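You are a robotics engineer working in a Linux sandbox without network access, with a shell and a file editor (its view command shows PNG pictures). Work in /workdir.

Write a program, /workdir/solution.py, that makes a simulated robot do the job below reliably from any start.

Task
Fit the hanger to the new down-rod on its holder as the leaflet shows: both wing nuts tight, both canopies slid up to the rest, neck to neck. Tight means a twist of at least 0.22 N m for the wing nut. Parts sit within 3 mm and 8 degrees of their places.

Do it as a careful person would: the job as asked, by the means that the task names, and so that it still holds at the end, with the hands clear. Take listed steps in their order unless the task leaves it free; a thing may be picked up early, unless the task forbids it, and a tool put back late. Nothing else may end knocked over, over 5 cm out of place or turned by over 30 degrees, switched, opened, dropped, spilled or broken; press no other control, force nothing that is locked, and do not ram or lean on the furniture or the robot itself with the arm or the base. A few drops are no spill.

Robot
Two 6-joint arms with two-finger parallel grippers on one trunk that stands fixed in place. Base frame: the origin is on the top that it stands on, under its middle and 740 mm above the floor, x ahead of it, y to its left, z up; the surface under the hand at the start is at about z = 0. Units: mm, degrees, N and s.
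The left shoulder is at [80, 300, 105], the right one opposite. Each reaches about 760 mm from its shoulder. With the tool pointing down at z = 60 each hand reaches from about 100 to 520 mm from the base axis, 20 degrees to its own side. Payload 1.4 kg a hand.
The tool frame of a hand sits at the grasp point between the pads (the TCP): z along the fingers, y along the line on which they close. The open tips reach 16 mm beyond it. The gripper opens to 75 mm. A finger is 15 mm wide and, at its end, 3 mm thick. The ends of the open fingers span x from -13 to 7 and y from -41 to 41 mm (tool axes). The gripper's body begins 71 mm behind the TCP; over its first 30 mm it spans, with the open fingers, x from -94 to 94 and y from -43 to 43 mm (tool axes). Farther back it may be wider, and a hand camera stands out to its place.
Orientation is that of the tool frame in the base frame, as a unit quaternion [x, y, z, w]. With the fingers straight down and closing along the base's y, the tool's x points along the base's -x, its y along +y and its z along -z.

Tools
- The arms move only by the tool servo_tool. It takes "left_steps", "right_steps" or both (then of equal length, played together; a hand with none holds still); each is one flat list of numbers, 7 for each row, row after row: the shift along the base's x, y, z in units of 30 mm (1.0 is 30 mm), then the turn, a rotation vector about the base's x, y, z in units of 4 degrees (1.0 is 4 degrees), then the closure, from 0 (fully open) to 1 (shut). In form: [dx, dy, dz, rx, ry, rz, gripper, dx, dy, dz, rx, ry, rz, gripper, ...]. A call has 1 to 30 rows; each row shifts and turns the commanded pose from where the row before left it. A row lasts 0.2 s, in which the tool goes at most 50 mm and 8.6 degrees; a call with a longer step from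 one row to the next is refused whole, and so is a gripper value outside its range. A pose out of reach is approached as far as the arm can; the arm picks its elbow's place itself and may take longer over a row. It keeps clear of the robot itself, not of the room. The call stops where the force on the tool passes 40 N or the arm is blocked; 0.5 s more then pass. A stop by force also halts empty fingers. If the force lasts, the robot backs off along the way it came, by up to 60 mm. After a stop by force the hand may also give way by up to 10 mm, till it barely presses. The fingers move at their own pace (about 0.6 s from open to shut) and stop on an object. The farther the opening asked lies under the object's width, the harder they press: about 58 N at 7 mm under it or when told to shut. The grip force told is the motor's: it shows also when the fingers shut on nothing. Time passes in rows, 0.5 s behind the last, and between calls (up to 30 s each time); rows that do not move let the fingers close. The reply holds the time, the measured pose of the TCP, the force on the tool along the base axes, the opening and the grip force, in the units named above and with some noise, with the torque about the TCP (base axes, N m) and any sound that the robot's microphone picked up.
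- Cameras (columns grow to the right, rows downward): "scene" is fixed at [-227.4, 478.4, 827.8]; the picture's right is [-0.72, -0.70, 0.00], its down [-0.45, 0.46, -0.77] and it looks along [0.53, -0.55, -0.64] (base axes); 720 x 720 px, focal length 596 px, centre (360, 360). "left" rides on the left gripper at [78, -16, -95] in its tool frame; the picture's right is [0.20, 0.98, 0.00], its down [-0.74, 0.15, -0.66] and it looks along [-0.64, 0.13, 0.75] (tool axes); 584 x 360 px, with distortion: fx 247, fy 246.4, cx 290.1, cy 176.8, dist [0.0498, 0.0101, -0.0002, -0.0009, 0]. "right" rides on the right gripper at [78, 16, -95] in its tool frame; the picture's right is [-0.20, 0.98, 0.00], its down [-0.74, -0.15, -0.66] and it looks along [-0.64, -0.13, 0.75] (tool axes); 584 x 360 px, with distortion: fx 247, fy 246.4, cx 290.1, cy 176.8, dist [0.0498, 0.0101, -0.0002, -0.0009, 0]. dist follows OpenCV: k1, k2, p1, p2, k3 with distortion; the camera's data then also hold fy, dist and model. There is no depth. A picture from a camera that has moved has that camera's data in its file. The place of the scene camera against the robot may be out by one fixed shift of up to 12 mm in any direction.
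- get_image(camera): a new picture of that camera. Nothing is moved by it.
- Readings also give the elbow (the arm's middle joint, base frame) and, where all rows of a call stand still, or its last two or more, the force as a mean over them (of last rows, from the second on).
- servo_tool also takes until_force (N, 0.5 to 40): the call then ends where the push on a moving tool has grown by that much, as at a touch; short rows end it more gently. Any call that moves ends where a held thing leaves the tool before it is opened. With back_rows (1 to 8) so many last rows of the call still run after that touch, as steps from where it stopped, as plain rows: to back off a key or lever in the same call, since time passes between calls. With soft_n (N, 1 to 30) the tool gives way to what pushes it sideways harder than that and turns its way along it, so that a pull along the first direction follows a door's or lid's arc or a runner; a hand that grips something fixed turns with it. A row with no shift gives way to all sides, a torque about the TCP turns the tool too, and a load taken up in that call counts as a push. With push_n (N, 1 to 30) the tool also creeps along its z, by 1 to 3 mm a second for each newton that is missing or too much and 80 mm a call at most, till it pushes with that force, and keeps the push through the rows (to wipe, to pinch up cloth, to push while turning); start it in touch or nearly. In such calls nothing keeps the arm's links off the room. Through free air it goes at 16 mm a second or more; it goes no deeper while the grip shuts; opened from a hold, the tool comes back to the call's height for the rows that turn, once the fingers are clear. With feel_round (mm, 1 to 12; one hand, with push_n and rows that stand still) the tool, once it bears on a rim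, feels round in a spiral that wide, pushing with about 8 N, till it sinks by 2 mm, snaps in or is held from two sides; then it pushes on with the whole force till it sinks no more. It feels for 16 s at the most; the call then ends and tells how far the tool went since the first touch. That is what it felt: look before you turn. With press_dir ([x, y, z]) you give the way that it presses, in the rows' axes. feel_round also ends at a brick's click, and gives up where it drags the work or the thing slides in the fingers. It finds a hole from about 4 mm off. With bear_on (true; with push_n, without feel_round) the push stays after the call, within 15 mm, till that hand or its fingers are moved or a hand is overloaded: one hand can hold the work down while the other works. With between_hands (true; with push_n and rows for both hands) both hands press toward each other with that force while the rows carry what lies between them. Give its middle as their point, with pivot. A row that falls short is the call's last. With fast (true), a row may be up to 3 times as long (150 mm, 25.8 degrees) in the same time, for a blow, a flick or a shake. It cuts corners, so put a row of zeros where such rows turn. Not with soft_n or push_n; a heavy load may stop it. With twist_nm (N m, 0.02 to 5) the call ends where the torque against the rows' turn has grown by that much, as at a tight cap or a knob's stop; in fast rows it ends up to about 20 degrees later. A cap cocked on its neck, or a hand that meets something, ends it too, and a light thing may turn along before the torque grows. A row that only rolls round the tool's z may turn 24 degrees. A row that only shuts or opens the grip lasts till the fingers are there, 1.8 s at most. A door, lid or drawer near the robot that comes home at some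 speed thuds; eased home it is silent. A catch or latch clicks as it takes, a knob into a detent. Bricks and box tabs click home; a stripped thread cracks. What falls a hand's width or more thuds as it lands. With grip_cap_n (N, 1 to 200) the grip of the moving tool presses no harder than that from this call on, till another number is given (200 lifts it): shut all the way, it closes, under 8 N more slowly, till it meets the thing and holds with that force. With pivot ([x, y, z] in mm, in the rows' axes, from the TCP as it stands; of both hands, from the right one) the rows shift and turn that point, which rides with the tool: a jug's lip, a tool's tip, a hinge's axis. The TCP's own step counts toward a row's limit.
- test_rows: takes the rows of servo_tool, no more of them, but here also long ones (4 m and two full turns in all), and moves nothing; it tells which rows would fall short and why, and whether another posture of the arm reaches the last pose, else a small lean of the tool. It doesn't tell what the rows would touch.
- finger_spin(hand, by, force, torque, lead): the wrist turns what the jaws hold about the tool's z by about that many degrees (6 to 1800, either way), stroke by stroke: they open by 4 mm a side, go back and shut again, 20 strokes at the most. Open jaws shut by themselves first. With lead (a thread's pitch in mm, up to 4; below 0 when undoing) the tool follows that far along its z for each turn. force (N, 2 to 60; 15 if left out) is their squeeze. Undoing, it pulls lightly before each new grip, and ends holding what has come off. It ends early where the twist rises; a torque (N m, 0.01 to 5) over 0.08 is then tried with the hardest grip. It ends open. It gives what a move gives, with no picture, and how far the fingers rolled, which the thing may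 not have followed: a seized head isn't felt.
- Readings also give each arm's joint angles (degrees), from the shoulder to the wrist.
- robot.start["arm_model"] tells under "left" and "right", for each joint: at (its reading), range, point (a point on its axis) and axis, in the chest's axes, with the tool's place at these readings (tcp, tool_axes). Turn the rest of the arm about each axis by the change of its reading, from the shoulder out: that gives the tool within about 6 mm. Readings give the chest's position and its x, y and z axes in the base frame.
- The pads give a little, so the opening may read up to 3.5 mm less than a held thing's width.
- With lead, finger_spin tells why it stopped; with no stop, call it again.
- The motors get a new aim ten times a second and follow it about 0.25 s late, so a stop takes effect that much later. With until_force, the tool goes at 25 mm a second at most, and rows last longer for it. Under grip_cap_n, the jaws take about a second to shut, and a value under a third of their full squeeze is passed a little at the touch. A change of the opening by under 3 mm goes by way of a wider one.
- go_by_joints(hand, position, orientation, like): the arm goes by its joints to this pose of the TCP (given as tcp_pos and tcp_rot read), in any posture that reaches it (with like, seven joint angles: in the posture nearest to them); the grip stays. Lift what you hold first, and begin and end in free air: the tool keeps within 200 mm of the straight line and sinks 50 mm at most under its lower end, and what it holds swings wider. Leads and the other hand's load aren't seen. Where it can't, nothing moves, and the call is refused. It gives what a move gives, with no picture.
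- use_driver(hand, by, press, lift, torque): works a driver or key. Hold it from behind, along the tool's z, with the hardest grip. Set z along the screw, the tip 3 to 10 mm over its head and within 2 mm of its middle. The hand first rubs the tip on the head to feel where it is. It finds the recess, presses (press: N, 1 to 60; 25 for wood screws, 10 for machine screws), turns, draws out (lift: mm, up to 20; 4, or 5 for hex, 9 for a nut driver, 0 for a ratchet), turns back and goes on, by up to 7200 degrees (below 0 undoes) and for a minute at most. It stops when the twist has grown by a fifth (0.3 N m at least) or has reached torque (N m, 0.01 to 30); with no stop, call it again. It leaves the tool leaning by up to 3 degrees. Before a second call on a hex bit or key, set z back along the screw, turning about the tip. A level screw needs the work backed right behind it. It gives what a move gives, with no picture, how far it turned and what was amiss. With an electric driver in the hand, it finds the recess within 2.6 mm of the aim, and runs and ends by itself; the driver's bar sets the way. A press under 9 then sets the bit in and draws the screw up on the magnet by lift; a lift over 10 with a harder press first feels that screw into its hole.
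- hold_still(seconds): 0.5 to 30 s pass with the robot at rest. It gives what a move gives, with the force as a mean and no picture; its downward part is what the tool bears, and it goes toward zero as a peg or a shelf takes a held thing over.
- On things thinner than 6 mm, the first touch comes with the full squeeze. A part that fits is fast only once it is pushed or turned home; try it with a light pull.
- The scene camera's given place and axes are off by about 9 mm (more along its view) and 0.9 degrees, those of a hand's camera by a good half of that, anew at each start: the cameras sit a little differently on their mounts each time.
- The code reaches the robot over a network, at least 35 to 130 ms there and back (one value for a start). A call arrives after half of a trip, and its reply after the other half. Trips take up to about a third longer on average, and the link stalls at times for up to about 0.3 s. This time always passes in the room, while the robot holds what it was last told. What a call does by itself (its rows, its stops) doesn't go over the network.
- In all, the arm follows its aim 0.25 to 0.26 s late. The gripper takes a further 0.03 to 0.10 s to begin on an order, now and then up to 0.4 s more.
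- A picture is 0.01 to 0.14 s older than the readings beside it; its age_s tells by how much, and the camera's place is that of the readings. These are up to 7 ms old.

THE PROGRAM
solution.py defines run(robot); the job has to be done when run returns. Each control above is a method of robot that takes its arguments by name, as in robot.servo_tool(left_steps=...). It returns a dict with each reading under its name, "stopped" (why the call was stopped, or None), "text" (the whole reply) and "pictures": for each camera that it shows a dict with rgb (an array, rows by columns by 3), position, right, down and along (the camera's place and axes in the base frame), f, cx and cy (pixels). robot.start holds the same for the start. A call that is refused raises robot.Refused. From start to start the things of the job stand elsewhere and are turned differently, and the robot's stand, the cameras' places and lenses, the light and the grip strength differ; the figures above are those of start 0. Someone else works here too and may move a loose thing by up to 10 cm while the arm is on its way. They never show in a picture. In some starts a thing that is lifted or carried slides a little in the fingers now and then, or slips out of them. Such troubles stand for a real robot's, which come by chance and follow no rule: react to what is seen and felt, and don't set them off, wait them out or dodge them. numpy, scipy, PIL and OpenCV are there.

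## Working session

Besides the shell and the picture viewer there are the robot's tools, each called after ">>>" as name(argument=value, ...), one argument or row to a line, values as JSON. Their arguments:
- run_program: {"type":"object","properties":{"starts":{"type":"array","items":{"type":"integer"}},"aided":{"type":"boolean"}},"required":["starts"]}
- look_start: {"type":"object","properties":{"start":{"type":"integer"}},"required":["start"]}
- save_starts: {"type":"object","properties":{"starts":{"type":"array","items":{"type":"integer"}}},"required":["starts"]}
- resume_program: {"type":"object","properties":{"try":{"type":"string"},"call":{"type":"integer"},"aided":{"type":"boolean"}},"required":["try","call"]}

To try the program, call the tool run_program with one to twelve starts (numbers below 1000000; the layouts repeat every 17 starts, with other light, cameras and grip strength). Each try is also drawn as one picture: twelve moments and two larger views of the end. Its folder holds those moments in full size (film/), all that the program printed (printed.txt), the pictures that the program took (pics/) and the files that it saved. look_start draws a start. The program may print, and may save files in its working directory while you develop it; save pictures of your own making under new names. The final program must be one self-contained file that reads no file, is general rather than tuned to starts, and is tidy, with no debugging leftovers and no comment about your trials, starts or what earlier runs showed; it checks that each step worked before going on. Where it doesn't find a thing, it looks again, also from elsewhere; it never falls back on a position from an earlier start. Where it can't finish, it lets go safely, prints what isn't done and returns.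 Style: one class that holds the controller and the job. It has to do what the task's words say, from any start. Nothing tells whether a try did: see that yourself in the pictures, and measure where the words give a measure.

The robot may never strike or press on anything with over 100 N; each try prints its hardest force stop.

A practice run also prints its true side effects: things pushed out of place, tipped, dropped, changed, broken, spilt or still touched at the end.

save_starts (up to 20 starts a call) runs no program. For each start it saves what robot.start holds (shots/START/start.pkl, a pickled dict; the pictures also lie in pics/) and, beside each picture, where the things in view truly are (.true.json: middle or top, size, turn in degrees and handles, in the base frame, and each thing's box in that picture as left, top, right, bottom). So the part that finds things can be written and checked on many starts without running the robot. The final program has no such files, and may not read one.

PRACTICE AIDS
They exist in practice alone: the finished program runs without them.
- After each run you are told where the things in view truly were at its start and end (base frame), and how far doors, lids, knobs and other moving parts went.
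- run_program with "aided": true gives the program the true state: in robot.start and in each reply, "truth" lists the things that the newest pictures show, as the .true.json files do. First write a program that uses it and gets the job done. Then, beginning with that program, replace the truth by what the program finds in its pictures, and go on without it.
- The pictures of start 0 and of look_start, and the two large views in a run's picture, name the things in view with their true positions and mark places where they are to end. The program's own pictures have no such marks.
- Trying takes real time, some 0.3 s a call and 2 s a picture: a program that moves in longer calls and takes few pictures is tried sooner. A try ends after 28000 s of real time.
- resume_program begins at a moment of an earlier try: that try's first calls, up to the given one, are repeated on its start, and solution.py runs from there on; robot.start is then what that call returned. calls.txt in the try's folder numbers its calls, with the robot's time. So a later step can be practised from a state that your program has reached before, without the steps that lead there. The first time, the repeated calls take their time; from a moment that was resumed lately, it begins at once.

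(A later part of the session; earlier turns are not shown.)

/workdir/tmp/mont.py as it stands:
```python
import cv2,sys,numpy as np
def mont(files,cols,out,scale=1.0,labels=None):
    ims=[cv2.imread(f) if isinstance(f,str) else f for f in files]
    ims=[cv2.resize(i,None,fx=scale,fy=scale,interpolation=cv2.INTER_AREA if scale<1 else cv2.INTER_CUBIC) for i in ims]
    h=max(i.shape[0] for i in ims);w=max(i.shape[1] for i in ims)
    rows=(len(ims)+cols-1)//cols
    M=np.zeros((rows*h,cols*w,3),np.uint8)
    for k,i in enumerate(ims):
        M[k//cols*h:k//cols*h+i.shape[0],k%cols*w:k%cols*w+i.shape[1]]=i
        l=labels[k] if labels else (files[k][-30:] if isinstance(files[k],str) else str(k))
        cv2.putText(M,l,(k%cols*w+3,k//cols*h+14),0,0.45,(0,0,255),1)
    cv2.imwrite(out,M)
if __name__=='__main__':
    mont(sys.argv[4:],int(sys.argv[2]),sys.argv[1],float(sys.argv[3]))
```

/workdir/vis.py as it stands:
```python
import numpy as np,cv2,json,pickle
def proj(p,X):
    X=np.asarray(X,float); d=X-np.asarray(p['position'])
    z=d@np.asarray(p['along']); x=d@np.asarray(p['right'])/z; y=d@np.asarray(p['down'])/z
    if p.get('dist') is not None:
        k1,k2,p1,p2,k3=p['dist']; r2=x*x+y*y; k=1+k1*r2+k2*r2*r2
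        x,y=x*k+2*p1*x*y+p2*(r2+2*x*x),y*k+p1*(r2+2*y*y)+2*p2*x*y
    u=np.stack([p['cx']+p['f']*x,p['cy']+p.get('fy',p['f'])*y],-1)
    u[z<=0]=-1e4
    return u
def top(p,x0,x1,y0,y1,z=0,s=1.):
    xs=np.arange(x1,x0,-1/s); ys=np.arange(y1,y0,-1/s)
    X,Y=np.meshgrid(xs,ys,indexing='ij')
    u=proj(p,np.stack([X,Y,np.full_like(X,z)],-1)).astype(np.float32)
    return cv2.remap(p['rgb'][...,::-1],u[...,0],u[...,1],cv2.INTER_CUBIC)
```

View /workdir/tmp/a.png

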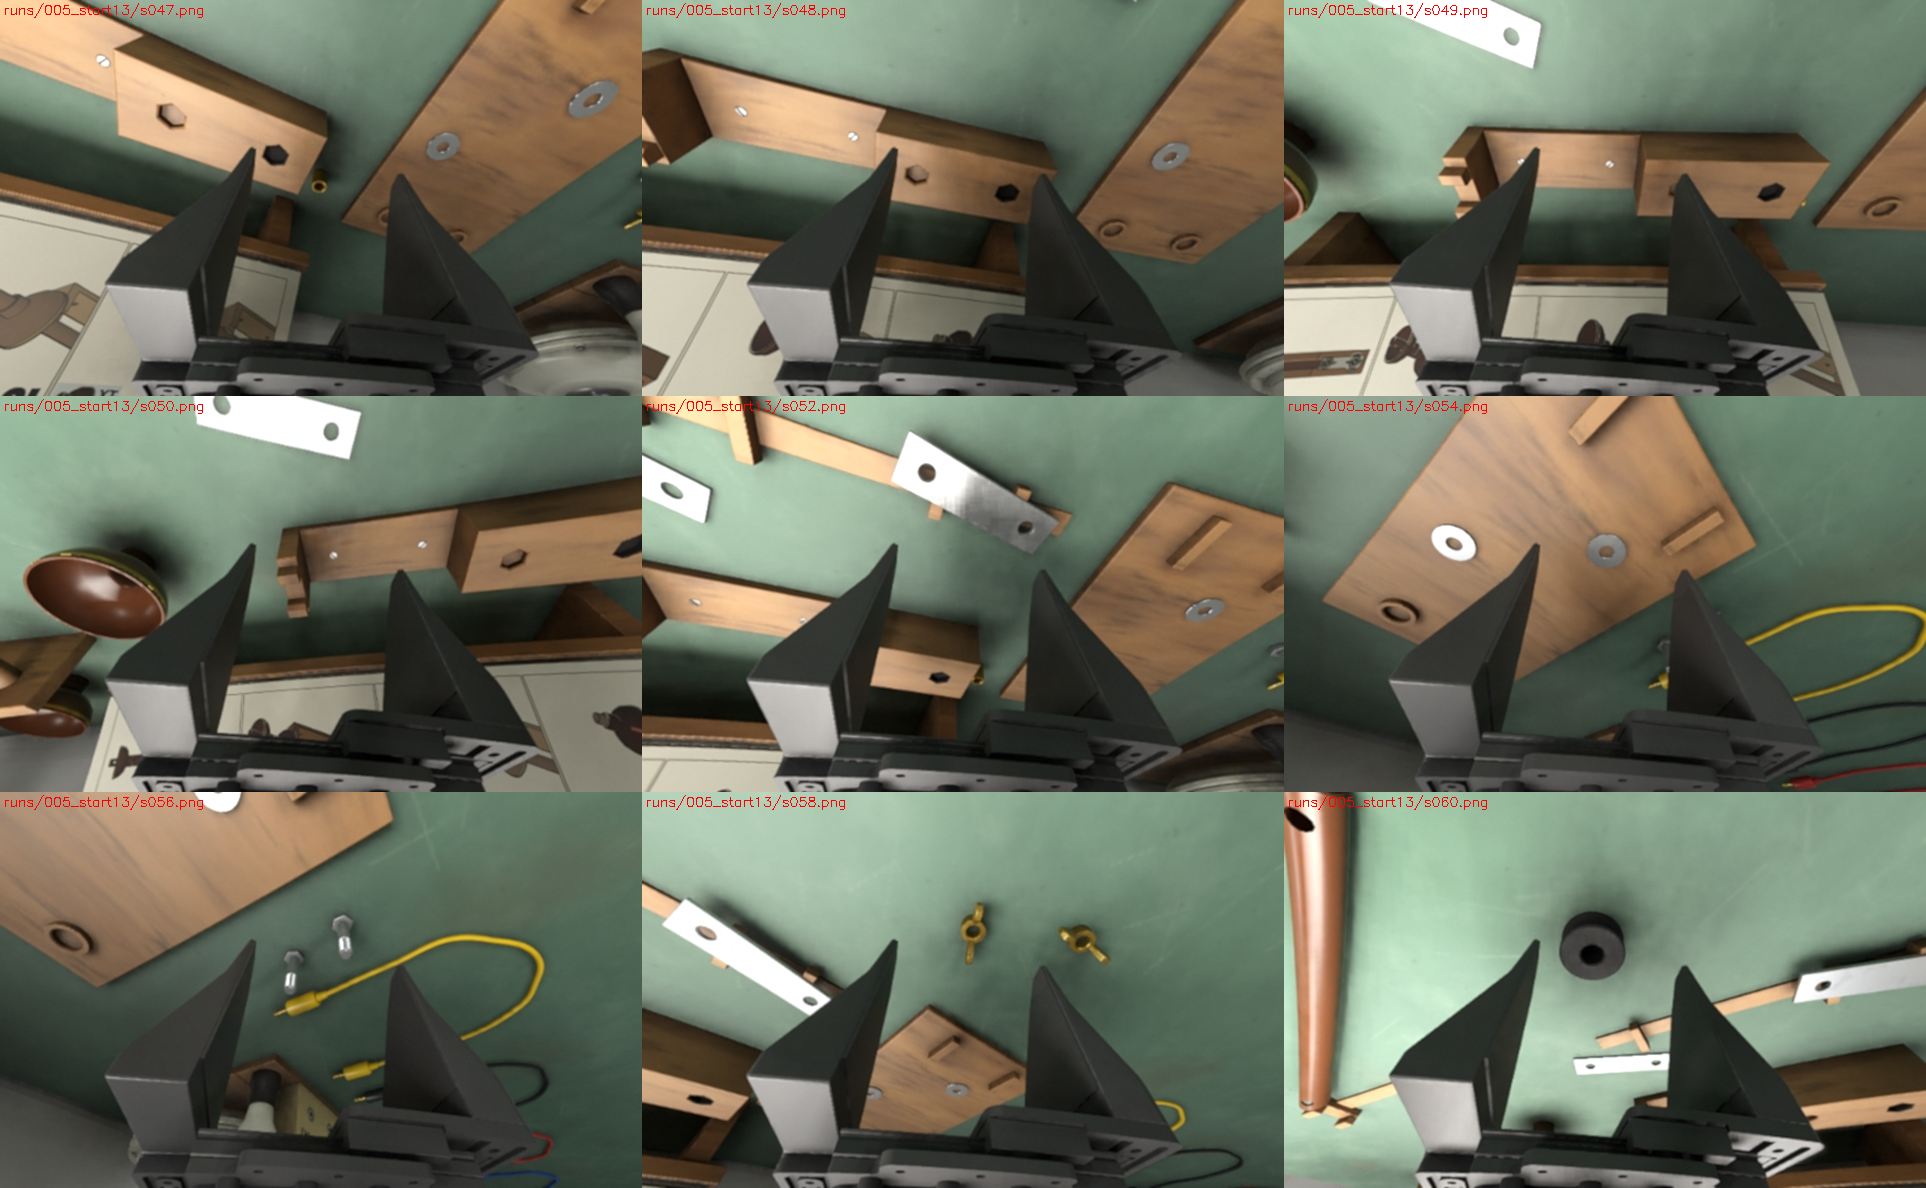

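```bash
cd /workdir; mkdir -p an; cat > an/sfm1.py <<'E'
import sys; sys.path.insert(0,'/workdir'); sys.path.insert(0,'/workdir/tmp')
from vis import *; from kin import *; from mont import mont
import glob
run=sys.argv[1]
P=[pickle.load(open(f,'rb')) for f in sorted(glob.glob(f'runs/{run}/s*.pkl'))]
ims=[]
for h in ('left','right'):
    A=np.array([p['rgb'] for p in P if p['cam']==h])
    ims.append(np.median(A,0).astype(np.uint8)[...,::-1])
    cv2.imwrite(f'an/med_{run}_{h}.png',ims[-1])
    # mount as given
    o=[]
    for p in P:
        if p['cam']!=h: continue
        R=Rot.from_quat(p['state'][h+'_tcp_rot']).as_matrix(); t=np.array(p['state'][h+'_tcp_pos'])
        C=np.array([p['right'],p['down'],p['along']]).T
        o.append(np.r_[R.T@(p['position']-t),(R.T@C).ravel()])
    o=np.array(o); print(h,o.mean(0).round(4),o.std(0).round(4)[:6], p['f'],p['cx'],p['cy'],p['dist'])
mont(ims,2,'tmp/a.png',1.6)
E
python3 an/sfm1.py 005_start30; cp tmp/a.png tmp/b.png; python3 an/sfm1.py 005_start13; python3 tmp/mont.py tmp/a.png 1 1 tmp/a.png tmp/b.png
```

```text
Traceback (most recent call last):
  File "/workdir/an/sfm1.py", line 18, in <module>
    o=np.array(o); print(h,o.mean(0).round(4),o.std(0).round(4)[:6], p['f'],p['cx'],p['cy'],p['dist'])
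                                                                                            ~^^^^^^^^
KeyError: 'dist'
Traceback (most recent call last):
  File "/workdir/an/sfm1.py", line 18, in <module>
    o=np.array(o); print(h,o.mean(0).round(4),o.std(0).round(4)[:6], p['f'],p['cx'],p['cy'],p['dist'])
                                                                                            ~^^^^^^^^
KeyError: 'dist'
```

View /workdir/tmp/a.png

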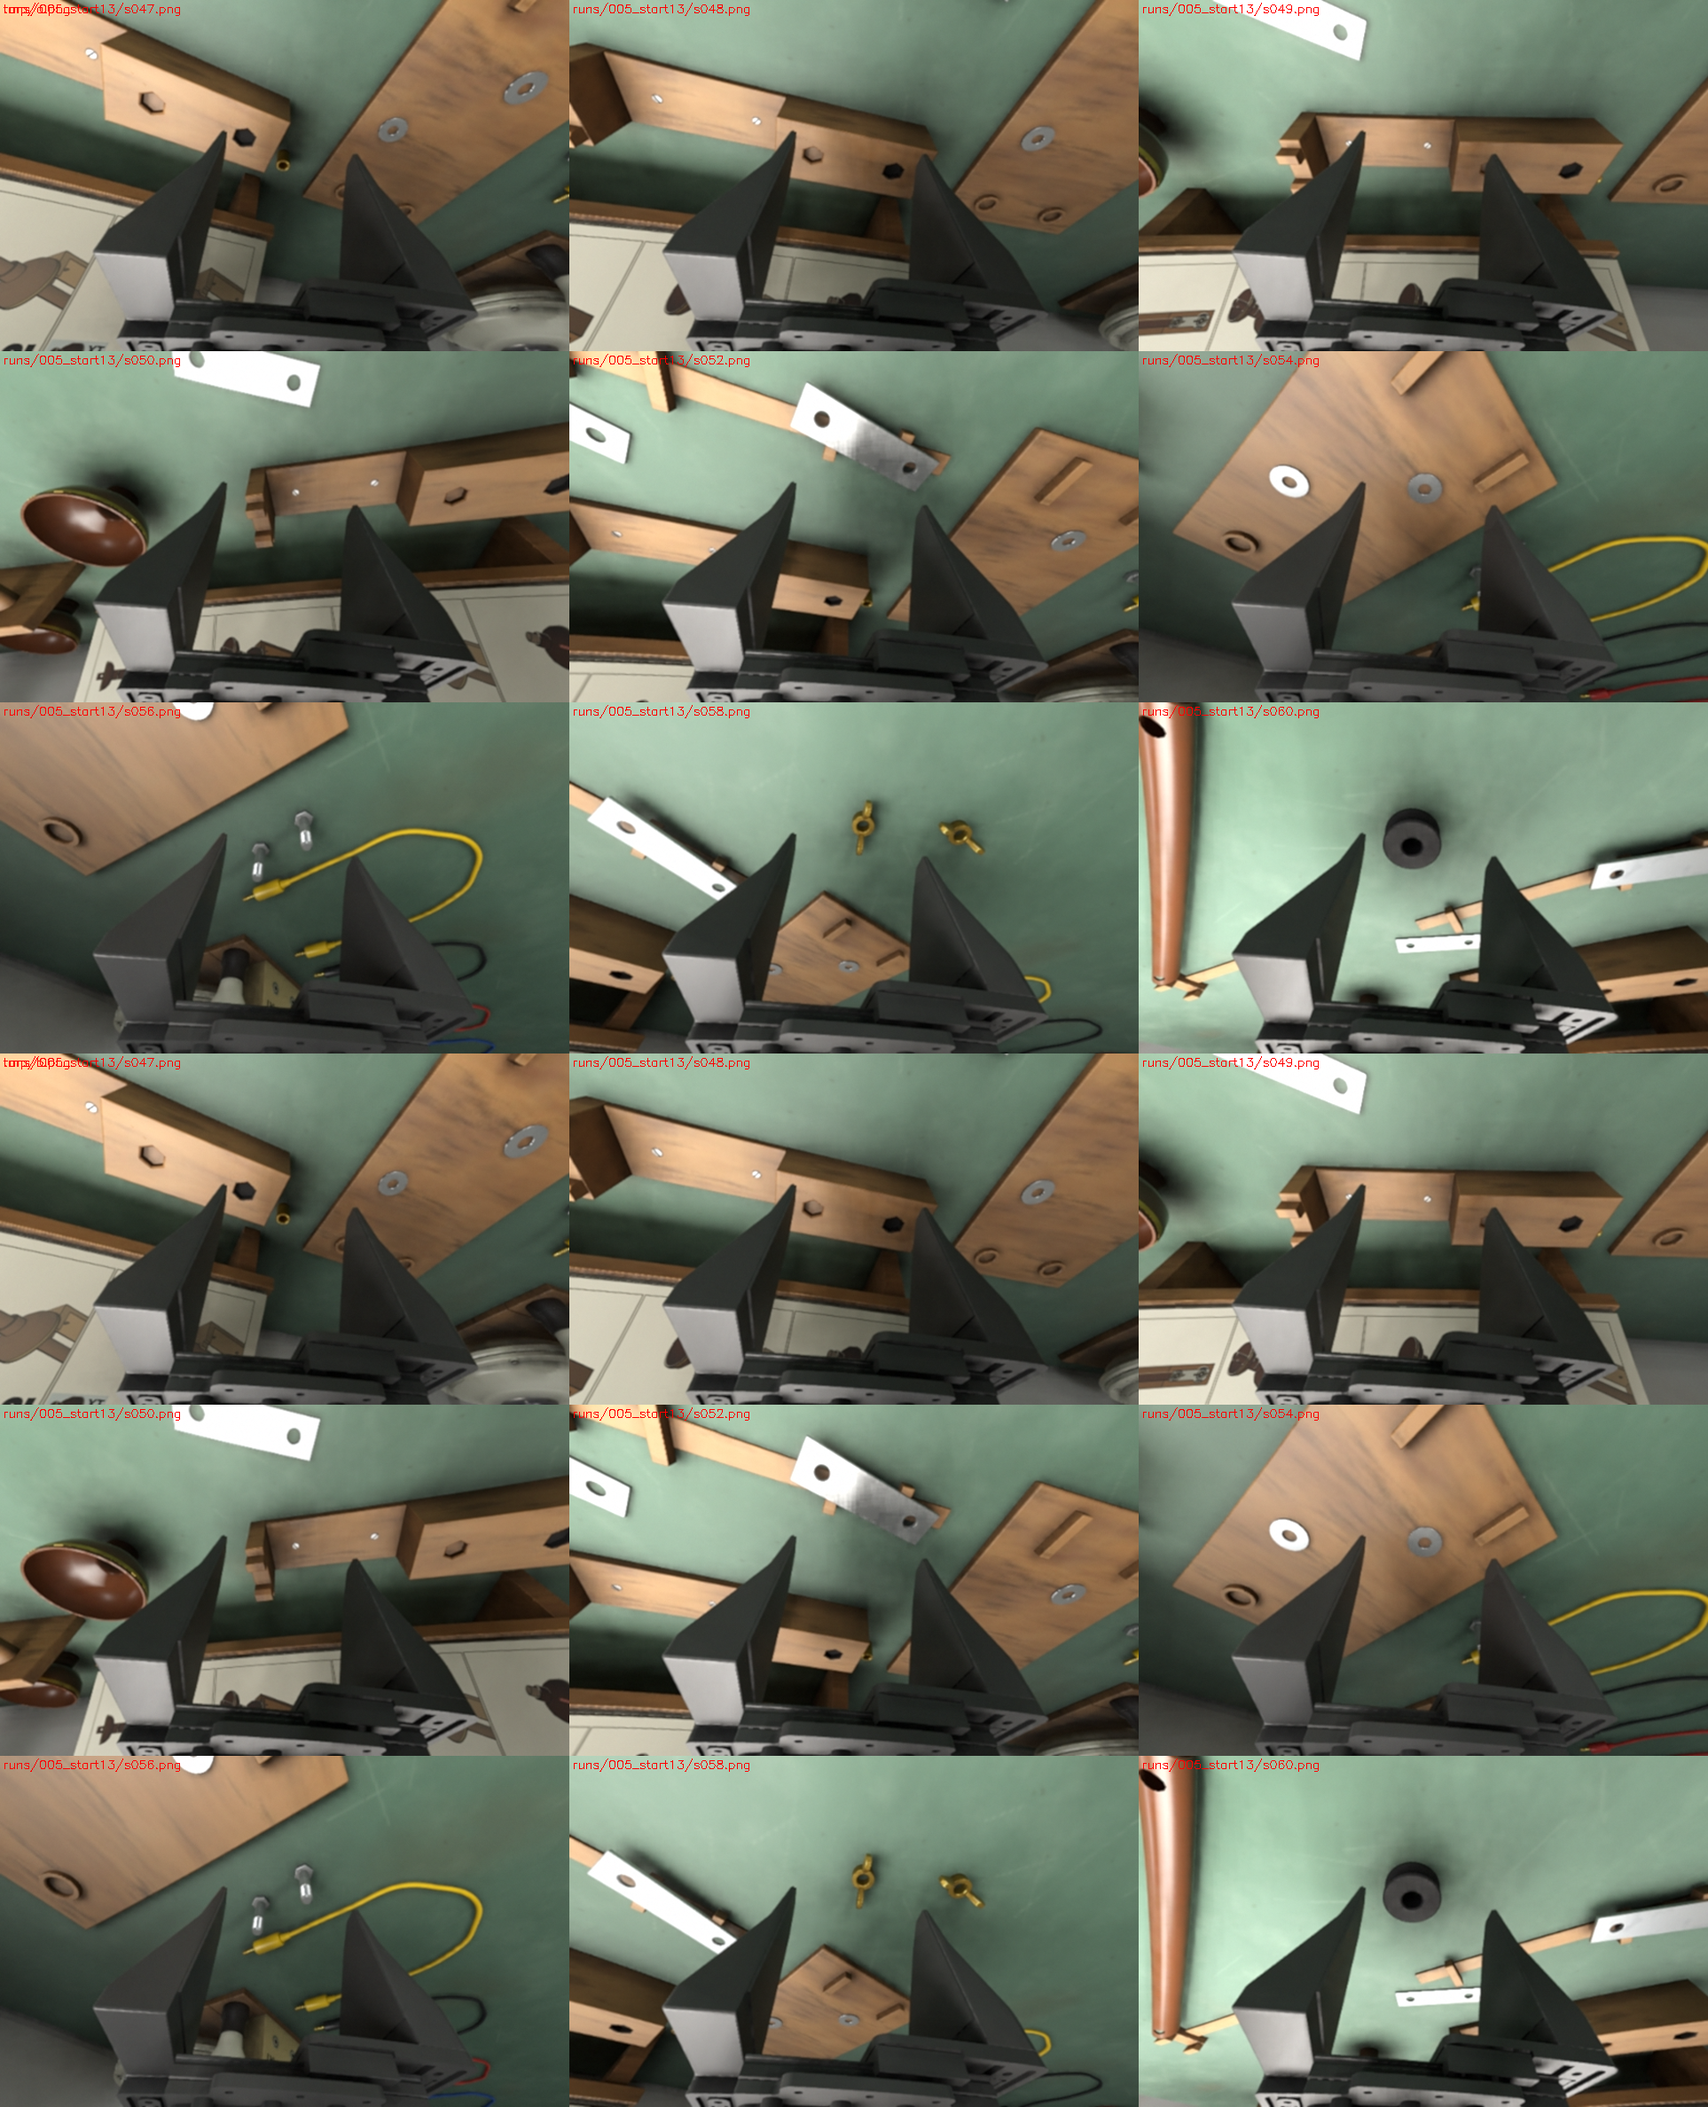

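```bash
cd /workdir; python3 - <<'E'
import pickle,json
p=pickle.load(open('runs/005_start13/s001.pkl','rb')); print({k:v for k,v in p.items() if k not in('rgb','state','cmd')})
print(open('runs/005_start13/pics/000_left.json').read())
import glob
print(open(sorted(glob.glob('runs/005_start13/pics/*_left.json'))[3]).read())
for s in range(17):
    d=pickle.load(open(f'shots/{s}/start.pkl','rb'))
    import numpy as np
    from scipy.spatial.transform import Rotation as Rot
    for h in ('left',):
        p=d['pictures'][h];R=Rot.from_quat(d[h+'_tcp_rot']).as_matrix(); t=np.array(d[h+'_tcp_pos'])
        print(s,p['f'],p['fy'],p['cx'],p['cy'],p['dist'],(R.T@(p['position']-t)).round(1),(R.T@p['along']).round(3),(R.T@p['right']).round(3))
E
```

```text
{'position': array([190.1, 384.3, 218.3]), 'right': array([-0.7464,  0.6653, -0.0181]), 'down': array([0.456 , 0.531 , 0.7142]), 'along': array([ 0.4848,  0.5248, -0.6997]), 'f': 247.0, 'cx': 290.1, 'cy': 176.8, 'fy': 246.4, 'dist': array([ 0.0498,  0.0101, -0.0002, -0.0009,  0.    ]), 'model': 'radial', 'age_s': 0.022, 'truth': None, 'cam': 'left'}
{"position": [80.1, 519.2, 226.8], "right": [-0.2136, 0.9769, -0.0008], "down": [0.744, 0.1631, 0.648], "along": [0.6332, 0.1378, -0.7616], "f": 247.0, "cx": 290.1, "cy": 176.8, "fy": 246.4, "dist": [0.0498, 0.0101, -0.0002, -0.0009, 0], "model": "radial", "age_s": 0.029}
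{"position": [310.7, 332.9, 206.2], "right": [0.7131, 0.6636, 0.2261], "down": [0.264, -0.5531, 0.7902], "along": [0.6494, -0.5038, -0.5696], "f": 247.0, "cx": 290.1, "cy": 176.8, "fy": 246.4, "dist": [0.0498, 0.0101, -0.0002, -0.0009, 0], "model": "radial", "age_s": 0.035}
0 247.0 246.4 290.1 176.8 [ 0.0498  0.0101 -0.0002 -0.0009  0.    ] [ 77.6 -17.1 -95.2] [-0.644  0.132  0.754] [0.204 0.979 0.003]
1 247.0 246.4 290.1 176.8 [ 0.0498  0.0101 -0.0002 -0.0009  0.    ] [ 77.6 -17.9 -95.3] [-0.643  0.132  0.754] [0.202 0.979 0.001]
2 247.0 246.4 290.1 176.8 [ 0.0498  0.0101 -0.0002 -0.0009  0.    ] [ 77.3 -17.6 -95.4] [-0.643  0.134  0.754] [0.204 0.979 0.001]
3 247.0 246.4 290.1 176.8 [ 0.0498  0.0101 -0.0002 -0.0009  0.    ] [ 77.4 -15.2 -95.4] [-0.643  0.134  0.754] [ 0.202  0.979 -0.001]
4 247.0 246.4 290.1 176.8 [ 0.0498  0.0101 -0.0002 -0.0009  0.    ] [ 77.8 -14.9 -95.5] [-0.642  0.134  0.755] [ 0.204  0.979 -0.001]
5 247.0 246.4 290.1 176.8 [ 0.0498  0.0101 -0.0002 -0.0009  0.    ] [ 76.6 -15.4 -95.3] [-0.644  0.132  0.753] [0.204 0.979 0.003]
6 247.0 246.4 290.1 176.8 [ 0.0498  0.0101 -0.0002 -0.0009  0.    ] [ 76.8 -16.1 -95.2] [-0.643  0.134  0.754] [ 0.204  0.979 -0.   ]
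7 247.0 246.4 290.1 176.8 [ 0.0498  0.0101 -0.0002 -0.0009  0.    ] [ 78.1 -17.8 -95.6] [-0.643  0.135  0.754] [ 0.206  0.979 -0.   ]
8 247.0 246.4 290.1 176.8 [ 0.0498  0.0101 -0.0002 -0.0009  0.    ] [ 77.5 -15.4 -95. ] [-0.644  0.133  0.753] [0.204 0.979 0.001]
9 247.0 246.4 290.1 176.8 [ 0.0498  0.0101 -0.0002 -0.0009  0.    ] [ 76.4 -16.2 -95.4] [-0.642  0.133  0.755] [0.203 0.979 0.001]
10 247.0 246.4 290.1 176.8 [ 0.0498  0.0101 -0.0002 -0.0009  0.    ] [ 76.6 -15.7 -95.5] [-0.643  0.135  0.754] [ 0.204  0.979 -0.002]
11 247.0 246.4 290.1 176.8 [ 0.0498  0.0101 -0.0002 -0.0009  0.    ] [ 76.9 -14.8 -95.3] [-0.644  0.132  0.754] [0.202 0.979 0.001]
12 247.0 246.4 290.1 176.8 [ 0.0498  0.0101 -0.0002 -0.0009  0.    ] [ 78.  -15.  -95.1] [-0.642  0.134  0.755] [ 0.203  0.979 -0.001]
13 247.0 246.4 290.1 176.8 [ 0.0498  0.0101 -0.0002 -0.0009  0.    ] [ 78.  -17.1 -95.3] [-0.644  0.133  0.753] [ 0.202  0.979 -0.001]
14 247.0 246.4 290.1 176.8 [ 0.0498  0.0101 -0.0002 -0.0009  0.    ] [ 78.6 -17.  -95.2] [-0.643  0.134  0.754] [0.204 0.979 0.   ]
15 247.0 246.4 290.1 176.8 [ 0.0498  0.0101 -0.0002 -0.0009  0.    ] [ 78.6 -14.6 -95.6] [-0.643  0.134  0.754] [ 0.204  0.979 -0.001]
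16 247.0 246.4 290.1 176.8 [ 0.0498  0.0101 -0.0002 -0.0009  0.    ] [ 76.6 -16.7 -95.1] [-0.643  0.134  0.754] [ 0.204  0.979 -0.   ]
```

```bash
cd /workdir; sed -i "s/, p\['f'\],p\['cx'\],p\['cy'\],p\['dist'\])/)/; s/tmp\/a.png',1.6/tmp\/a.png',1.0/" an/sfm1.py; python3 an/sfm1.py 005_start30; cp tmp/a.png tmp/b.png; python3 an/sfm1.py 005_start13 && python3 tmp/mont.py tmp/c.png 1 1 tmp/a.png tmp/b.png
```

```text
left [ 7.66094e+01 -1.59864e+01 -9.51605e+01  2.03200e-01 -7.38800e-01
 -6.42500e-01  9.79100e-01  1.52900e-01  1.33700e-01 -5.00000e-04
 -6.56300e-01  7.54500e-01] [0.6006 1.4069 0.5736 0.0063 0.0027 0.0026]
right [ 7.73724e+01  1.69300e+01 -9.45195e+01 -2.04300e-01 -7.38900e-01
 -6.42000e-01  9.78800e-01 -1.53700e-01 -1.34500e-01  7.00000e-04
 -6.56000e-01  7.54800e-01] [0.6986 1.6074 0.6087 0.0102 0.0032 0.0045]
left [ 7.81256e+01 -1.70855e+01 -9.53224e+01  2.02600e-01 -7.37600e-01
 -6.44100e-01  9.79300e-01  1.53000e-01  1.32800e-01  5.00000e-04
 -6.57600e-01  7.53300e-01] [0.671  0.6874 0.4327 0.0047 0.002  0.0022]
right [ 7.77785e+01  1.54618e+01 -9.44940e+01 -2.04500e-01 -7.38000e-01
 -6.43000e-01  9.78800e-01 -1.53200e-01 -1.35600e-01  1.60000e-03
 -6.57200e-01  7.53700e-01] [0.6715 0.8504 0.4006 0.0067 0.0021 0.0021]
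```

View /workdir/tmp/c.png

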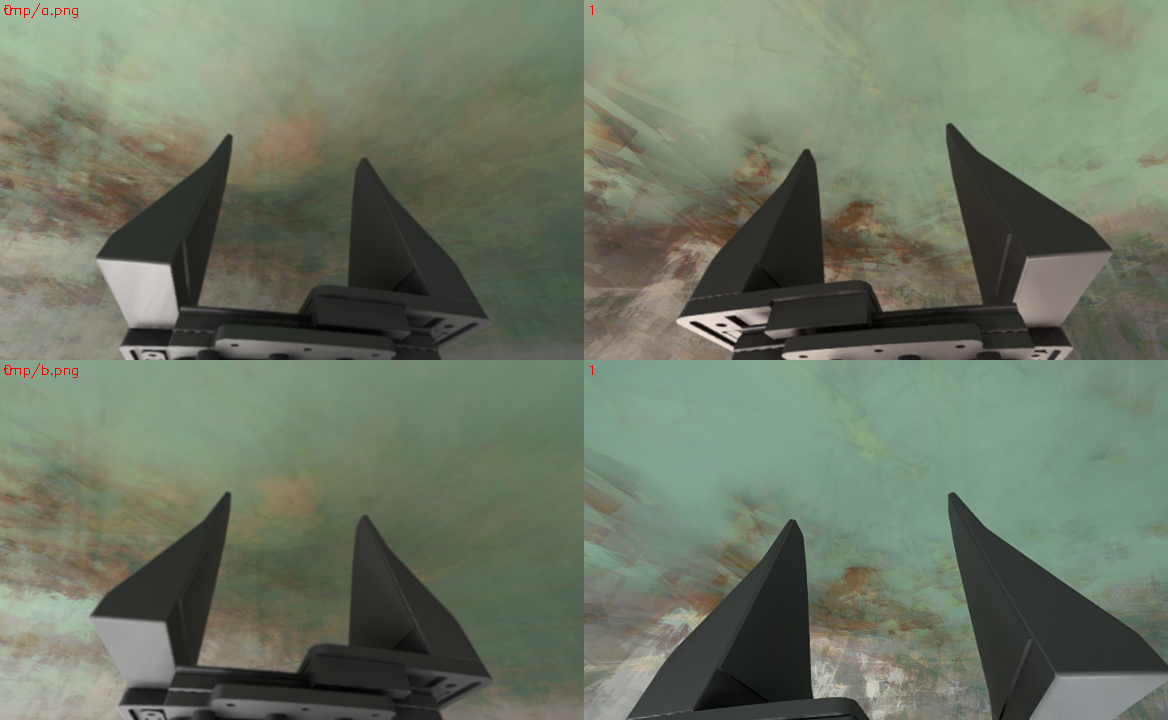

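```bash
cd /workdir; cat > an/sfm2.py <<'E'
import sys; sys.path.insert(0,'/workdir'); sys.path.insert(0,'/workdir/tmp')
from vis import *; from kin import *; from mont import mont
import glob,time
run=sys.argv[1]
P=[pickle.load(open(f,'rb')) for f in sorted(glob.glob(f'runs/{run}/s*.pkl'))]
P=[p for p in P if p['cam']!='scene']
masks={}
for h in ('left','right'):
    m=np.full((360,584),255,np.uint8)
    poly=np.array([[205,120],[255,120],[215,290],[330,270],[335,135],[385,135],[540,300],[540,360],[60,360],[70,240]])
    if h=='right': poly[:,0]=584-poly[:,0]; poly[:,0]+=(poly[:,0]>420)*45
    cv2.fillPoly(m,[poly],0); masks[h]=m
sift=cv2.SIFT_create(1500,contrastThreshold=0.02,edgeThreshold=8,enable_precise_upscale=True)
F=[]
t0=time.time()
for p in P:
    c=np.array(p['position']); a=np.array(p['along']); g=c+a*(c[2]/-a[2])*0.75
    x0,x1,y0,y1=g[0]-260,g[0]+260,g[1]-260,g[1]+260
    xs=np.arange(x1,x0,-1.); ys=np.arange(y1,y0,-1.)
    X,Y=np.meshgrid(xs,ys,indexing='ij')
    u=proj(p,np.stack([X,Y,0*X],-1)).astype(np.float32)
    gray=np.log(cv2.cvtColor(p['rgb'],cv2.COLOR_RGB2GRAY).astype(np.float32)+12)
    im=cv2.remap(gray,u[...,0],u[...,1],cv2.INTER_CUBIC,borderMode=cv2.BORDER_REPLICATE)
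    mk=cv2.erode(cv2.remap(masks[p['cam']],u[...,0],u[...,1],cv2.INTER_NEAREST),np.ones((9,9)))
    d=im-cv2.GaussianBlur(im,(0,0),7); d=d/(np.sqrt(cv2.GaussianBlur(d*d,(0,0),9))+0.01)
    im8=np.clip(128+50*d,0,255).astype(np.uint8)
    kp=sift.detect(im8,mk); seen=set(); k2=[]
    for k in kp:
        if k.pt in seen: continue
        seen.add(k.pt); k.angle=0; k2.append(k)
    kp,de=sift.compute(im8,k2)
    pt=np.array([k.pt for k in kp]); W=np.c_[x1-pt[:,1],y1-pt[:,0],np.zeros(len(pt))]
    de=np.sqrt(de/de.sum(1,keepdims=True))
    F.append(dict(W=W,uv=proj(p,W),de=de,im=im8))
print('feat',time.time()-t0,np.mean([len(f['W']) for f in F]))
mont([F[i]['im'][...,None].repeat(3,2) for i in (3,10,20)],3,'tmp/a.png')
def norm(p,uv):
    K=np.array([[p['f'],0,p['cx']],[0,p['fy'],p['cy']],[0,0,1]])
    return cv2.undistortPointsIter(uv.reshape(-1,1,2),K,np.array(p['dist']),None,None,(3,20,1e-9)).reshape(-1,2)
for p,f in zip(P,F): f['n']=norm(p,f['uv'])
M=[]
for i in range(len(P)):
    for j in range(i):
        a,b=F[i],F[j]
        near=np.linalg.norm(a['W'][:,None,:2]-b['W'][None,:,:2],axis=2)<50
        if near.sum()<50: continue
        S=np.where(near,a['de']@b['de'].T,0)
        k=S.argmax(1); s=S[np.arange(len(k)),k]; s2=np.partition(S,-2,1)[:,-2]
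        ok=(S.argmax(0)[k]==np.arange(len(k)))&(s>0.85)&((1-s)<0.65*(1-s2))
        ia=np.flatnonzero(ok); ib=k[ok]
        if len(ia)<14: continue
        E,inl=cv2.findEssentialMat(a['n'][ia],b['n'][ib],np.eye(3),cv2.RANSAC,0.999,1.0/247)
        if E is None or inl.sum()<12 or inl.mean()<0.4: continue
        inl=inl.ravel()>0; M.append((i,j,ia[inl],ib[inl]))
print('pairs',len(M),'median',np.median([len(m[2]) for m in M]),time.time()-t0)
for f in F: del f['im'],f['de']
pickle.dump((F,M),open(f'an/match_{run}.pkl','wb'))
E
python3 an/sfm2.py 005_start30 & python3 an/sfm2.py 005_start13; wait
```

```text
feat 36.0119411945343 703.5853658536586
pairs 1720 median 25.0 405.25951290130615
feat 42.6333909034729 738.1585365853658
pairs 1812 median 28.0 423.05707573890686
```

View /workdir/tmp/a.png

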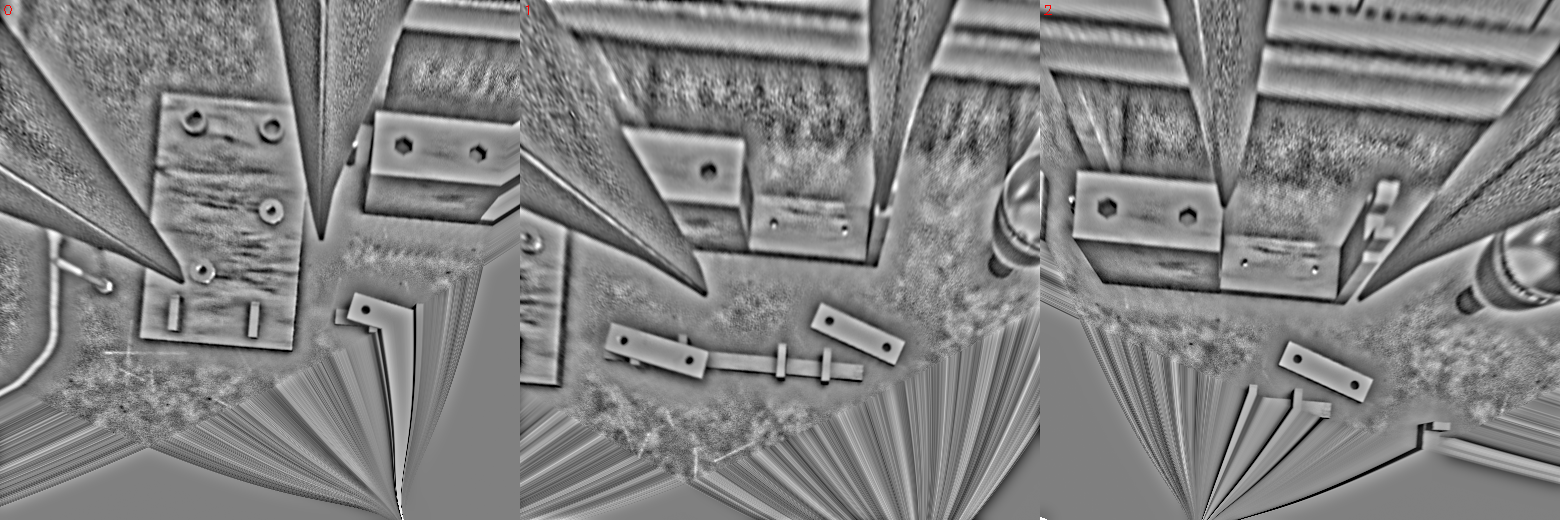

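```bash
cd /workdir; cat > an/sfm3.py <<'E'
import os; os.environ['OMP_NUM_THREADS']='1'; os.environ['OPENBLAS_NUM_THREADS']='1'
import sys; sys.path.insert(0,'/workdir'); sys.path.insert(0,'/workdir/tmp')
from vis import *; from kin import *
import glob,time, scipy.sparse as sp
from scipy.sparse.csgraph import connected_components
run=sys.argv[1]
P=[pickle.load(open(f,'rb')) for f in sorted(glob.glob(f'runs/{run}/s*.pkl'))]
P=[p for p in P if p['cam']!='scene']
F,M=pickle.load(open(f'an/match_{run}.pkl','rb'))
off=np.r_[0,np.cumsum([len(f['n']) for f in F])]
a=np.concatenate([off[i]+ia for i,j,ia,ib in M]); b=np.concatenate([off[j]+ib for i,j,ia,ib in M])
n,lab=connected_components(sp.coo_matrix((np.ones(len(a)),(a,b)),shape=(off[-1],)*2),directed=False)
cam=np.concatenate([np.full(len(f['n']),i) for i,f in enumerate(F)]); uv=np.concatenate([f['n'] for f in F]); W=np.concatenate([f['W'] for f in F])
cnt=np.bincount(lab); key=lab*1000+cam; u,inv,c=np.unique(key,return_inverse=True,return_counts=True)
ok=(cnt[lab]>=4)&(c[inv]==1)
cam,uv,W,lab=cam[ok],uv[ok],W[ok],lab[ok]
ok=np.bincount(lab)[lab]>=4; cam,uv,W,lab=cam[ok],uv[ok],W[ok],lab[ok]
_,pt=np.unique(lab,return_inverse=True); N=pt.max()+1
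X=np.array([np.bincount(pt,W[:,k])/np.bincount(pt) for k in range(3)]).T
C0=np.array([p['position'] for p in P]); R0=Rot.from_matrix(np.array([np.array([p['right'],p['down'],p['along']]).T for p in P])).as_matrix()
C,R=C0.copy(),R0.copy(); nc=len(P)
print('obs',len(cam),'points',N)
def skew(v):
    S=np.zeros(v.shape+(3,)); S[:,0,1]=-v[:,2];S[:,0,2]=v[:,1];S[:,1,0]=v[:,2];S[:,1,2]=-v[:,0];S[:,2,0]=-v[:,1];S[:,2,1]=v[:,0]; return S
for it in range(45):
    d=X[pt]-C[cam]; y=np.einsum('nij,ni->nj',R[cam],d); r=(y[:,:2]/y[:,2:]-uv)*247
    A=np.zeros((len(r),2,3)); A[:,0,0]=A[:,1,1]=247/y[:,2]; A[:,:,2]=-247*y[:,:2]/y[:,2:]**2
    JX=A@R[cam].transpose(0,2,1); JC=np.concatenate([-JX,JX@skew(d)],2)
    e=np.linalg.norm(r,axis=1); s=max(0.4,10*0.8**it); w=1/(1+(e/s)**2)/0.3**2
    V=np.zeros((N,3,3)); np.add.at(V,pt,w[:,None,None]*JX.transpose(0,2,1)@JX); V+=np.eye(3)*1e-3
    gx=np.zeros((N,3)); np.add.at(gx,pt,w[:,None]*np.einsum('nij,ni->nj',JX,r))
    U=np.zeros((nc,6,6)); np.add.at(U,cam,w[:,None,None]*JC.transpose(0,2,1)@JC)
    gc=np.zeros((nc,6)); np.add.at(gc,cam,w[:,None]*np.einsum('nij,ni->nj',JC,r))
    pr=np.r_[[1/8.**2]*3,[1/0.06**2]*3]; U+=np.diag(pr); gc+=pr*np.c_[C-C0,Rot.from_matrix(R@R0.transpose(0,2,1)).as_rotvec()]
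    Wm=np.zeros((nc,6,N,3)); Wm[cam,:,pt,:]=w[:,None,None]*JC.transpose(0,2,1)@JX
    Vi=np.linalg.inv(V); Wm=Wm.reshape(nc*6,N,3); Y=(Wm.transpose(1,0,2)@Vi).transpose(1,0,2).reshape(nc*6,-1); Wf=Wm.reshape(nc*6,-1)
    S=sp.block_diag(U).toarray()-Y@Wf.T
    dc=-np.linalg.solve(S,gc.ravel()-Y@gx.ravel()); dx=-np.einsum('nij,nj->ni',Vi,gx+(Wf.T@dc).reshape(-1,3))
    dc=dc.reshape(-1,6); C+=dc[:,:3]; R=Rot.from_rotvec(dc[:,3:]).as_matrix()@R; X+=np.clip(dx,-20,20)
    if it%11==0: print(it,np.median(e).round(3),(e<1).mean().round(3))
good=np.bincount(pt,e<0.8)>=5
# table plane
Z=X[good]; sel=np.abs(Z[:,2]-np.median(Z[:,2]))<15
for t in (15,8,4,2,1.5,1):
    co=np.linalg.lstsq(np.c_[Z[sel,:2],np.ones(sel.sum())],Z[sel,2],rcond=None)[0]; res=Z[:,2]-np.c_[Z[:,:2],np.ones(len(Z))]@co; sel=np.abs(res)<t
print('plane',co,sel.sum(),np.histogram(res,np.arange(-4,50,1))[0])
pickle.dump(dict(C=C,R=R,X=X,good=good,cam=cam,pt=pt,uv=uv,e=e,C0=C0,R0=R0,cov=np.linalg.inv(S)),open(f'an/ba_{run}.pkl','wb'))
for h in ('left','right'):
    k=np.array([p['cam']==h for p in P])
    dd=np.c_[C-C0,np.degrees(Rot.from_matrix(R@R0.transpose(0,2,1)).as_rotvec())][k]
    print(h,dd.mean(0).round(2),dd.std(0).round(2),np.median(np.bincount(cam,e<1)[k]))
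E
time (python3 an/sfm3.py 005_start30 > tmp/o1 & python3 an/sfm3.py 005_start13; wait; cat tmp/o1)
```

```text
obs 12418 points 1499
0 9.65 0.012
11 0.662 0.638
22 0.587 0.628
33 0.578 0.629
44 0.577 0.629
plane [ 2.82151244e-02  9.50357070e-03 -1.34225435e+01] 158 [17 40 47 82 76 77 33 23 10  9  6  2 10  9  6  6  1  1  2  2  2  2  1  1
  1  1  0  1  0  0  0  0  0  0  1  2  4  8  6  2  0  0  0  3  2  2  1  0
  3  0  2  2  0]
left [ 1.2  -0.41  0.44 -0.94 -0.61  4.14] [10.27  3.42  2.5   0.68  0.6   0.24] 91.0
right [-3.72  1.27 -1.36  1.24  2.63 -1.77] [2.93 2.31 3.45 0.82 0.51 0.5 ] 110.0
obs 14042 points 1648
0 9.246 0.014
11 0.634 0.652
22 0.559 0.644
33 0.553 0.644
44 0.552 0.644
plane [ 0.02408285 -0.00731086 -6.29968977] 200 [ 25  52  64  88 112  89  22  23   7   4   5   6   6   9  11   4   4   3
   1   3   2   0   2   2   2   0   2   0   0   0   1   1   0   0   0   1
   4   9  11   2   1   0   0   3   3   3   0   3   0   1   2   4   1]
left [ 0.45 -0.58  1.97 -1.98 -0.78  3.21] [9.6  3.39 2.96 0.59 0.52 0.2 ] 108.5
right [-1.39  1.8  -6.12  0.12  2.73 -1.77] [4.05 2.98 3.78 0.89 0.34 0.5 ] 113.0
real	0m11.053s
user	0m19.300s
sys	0m1.228s
```

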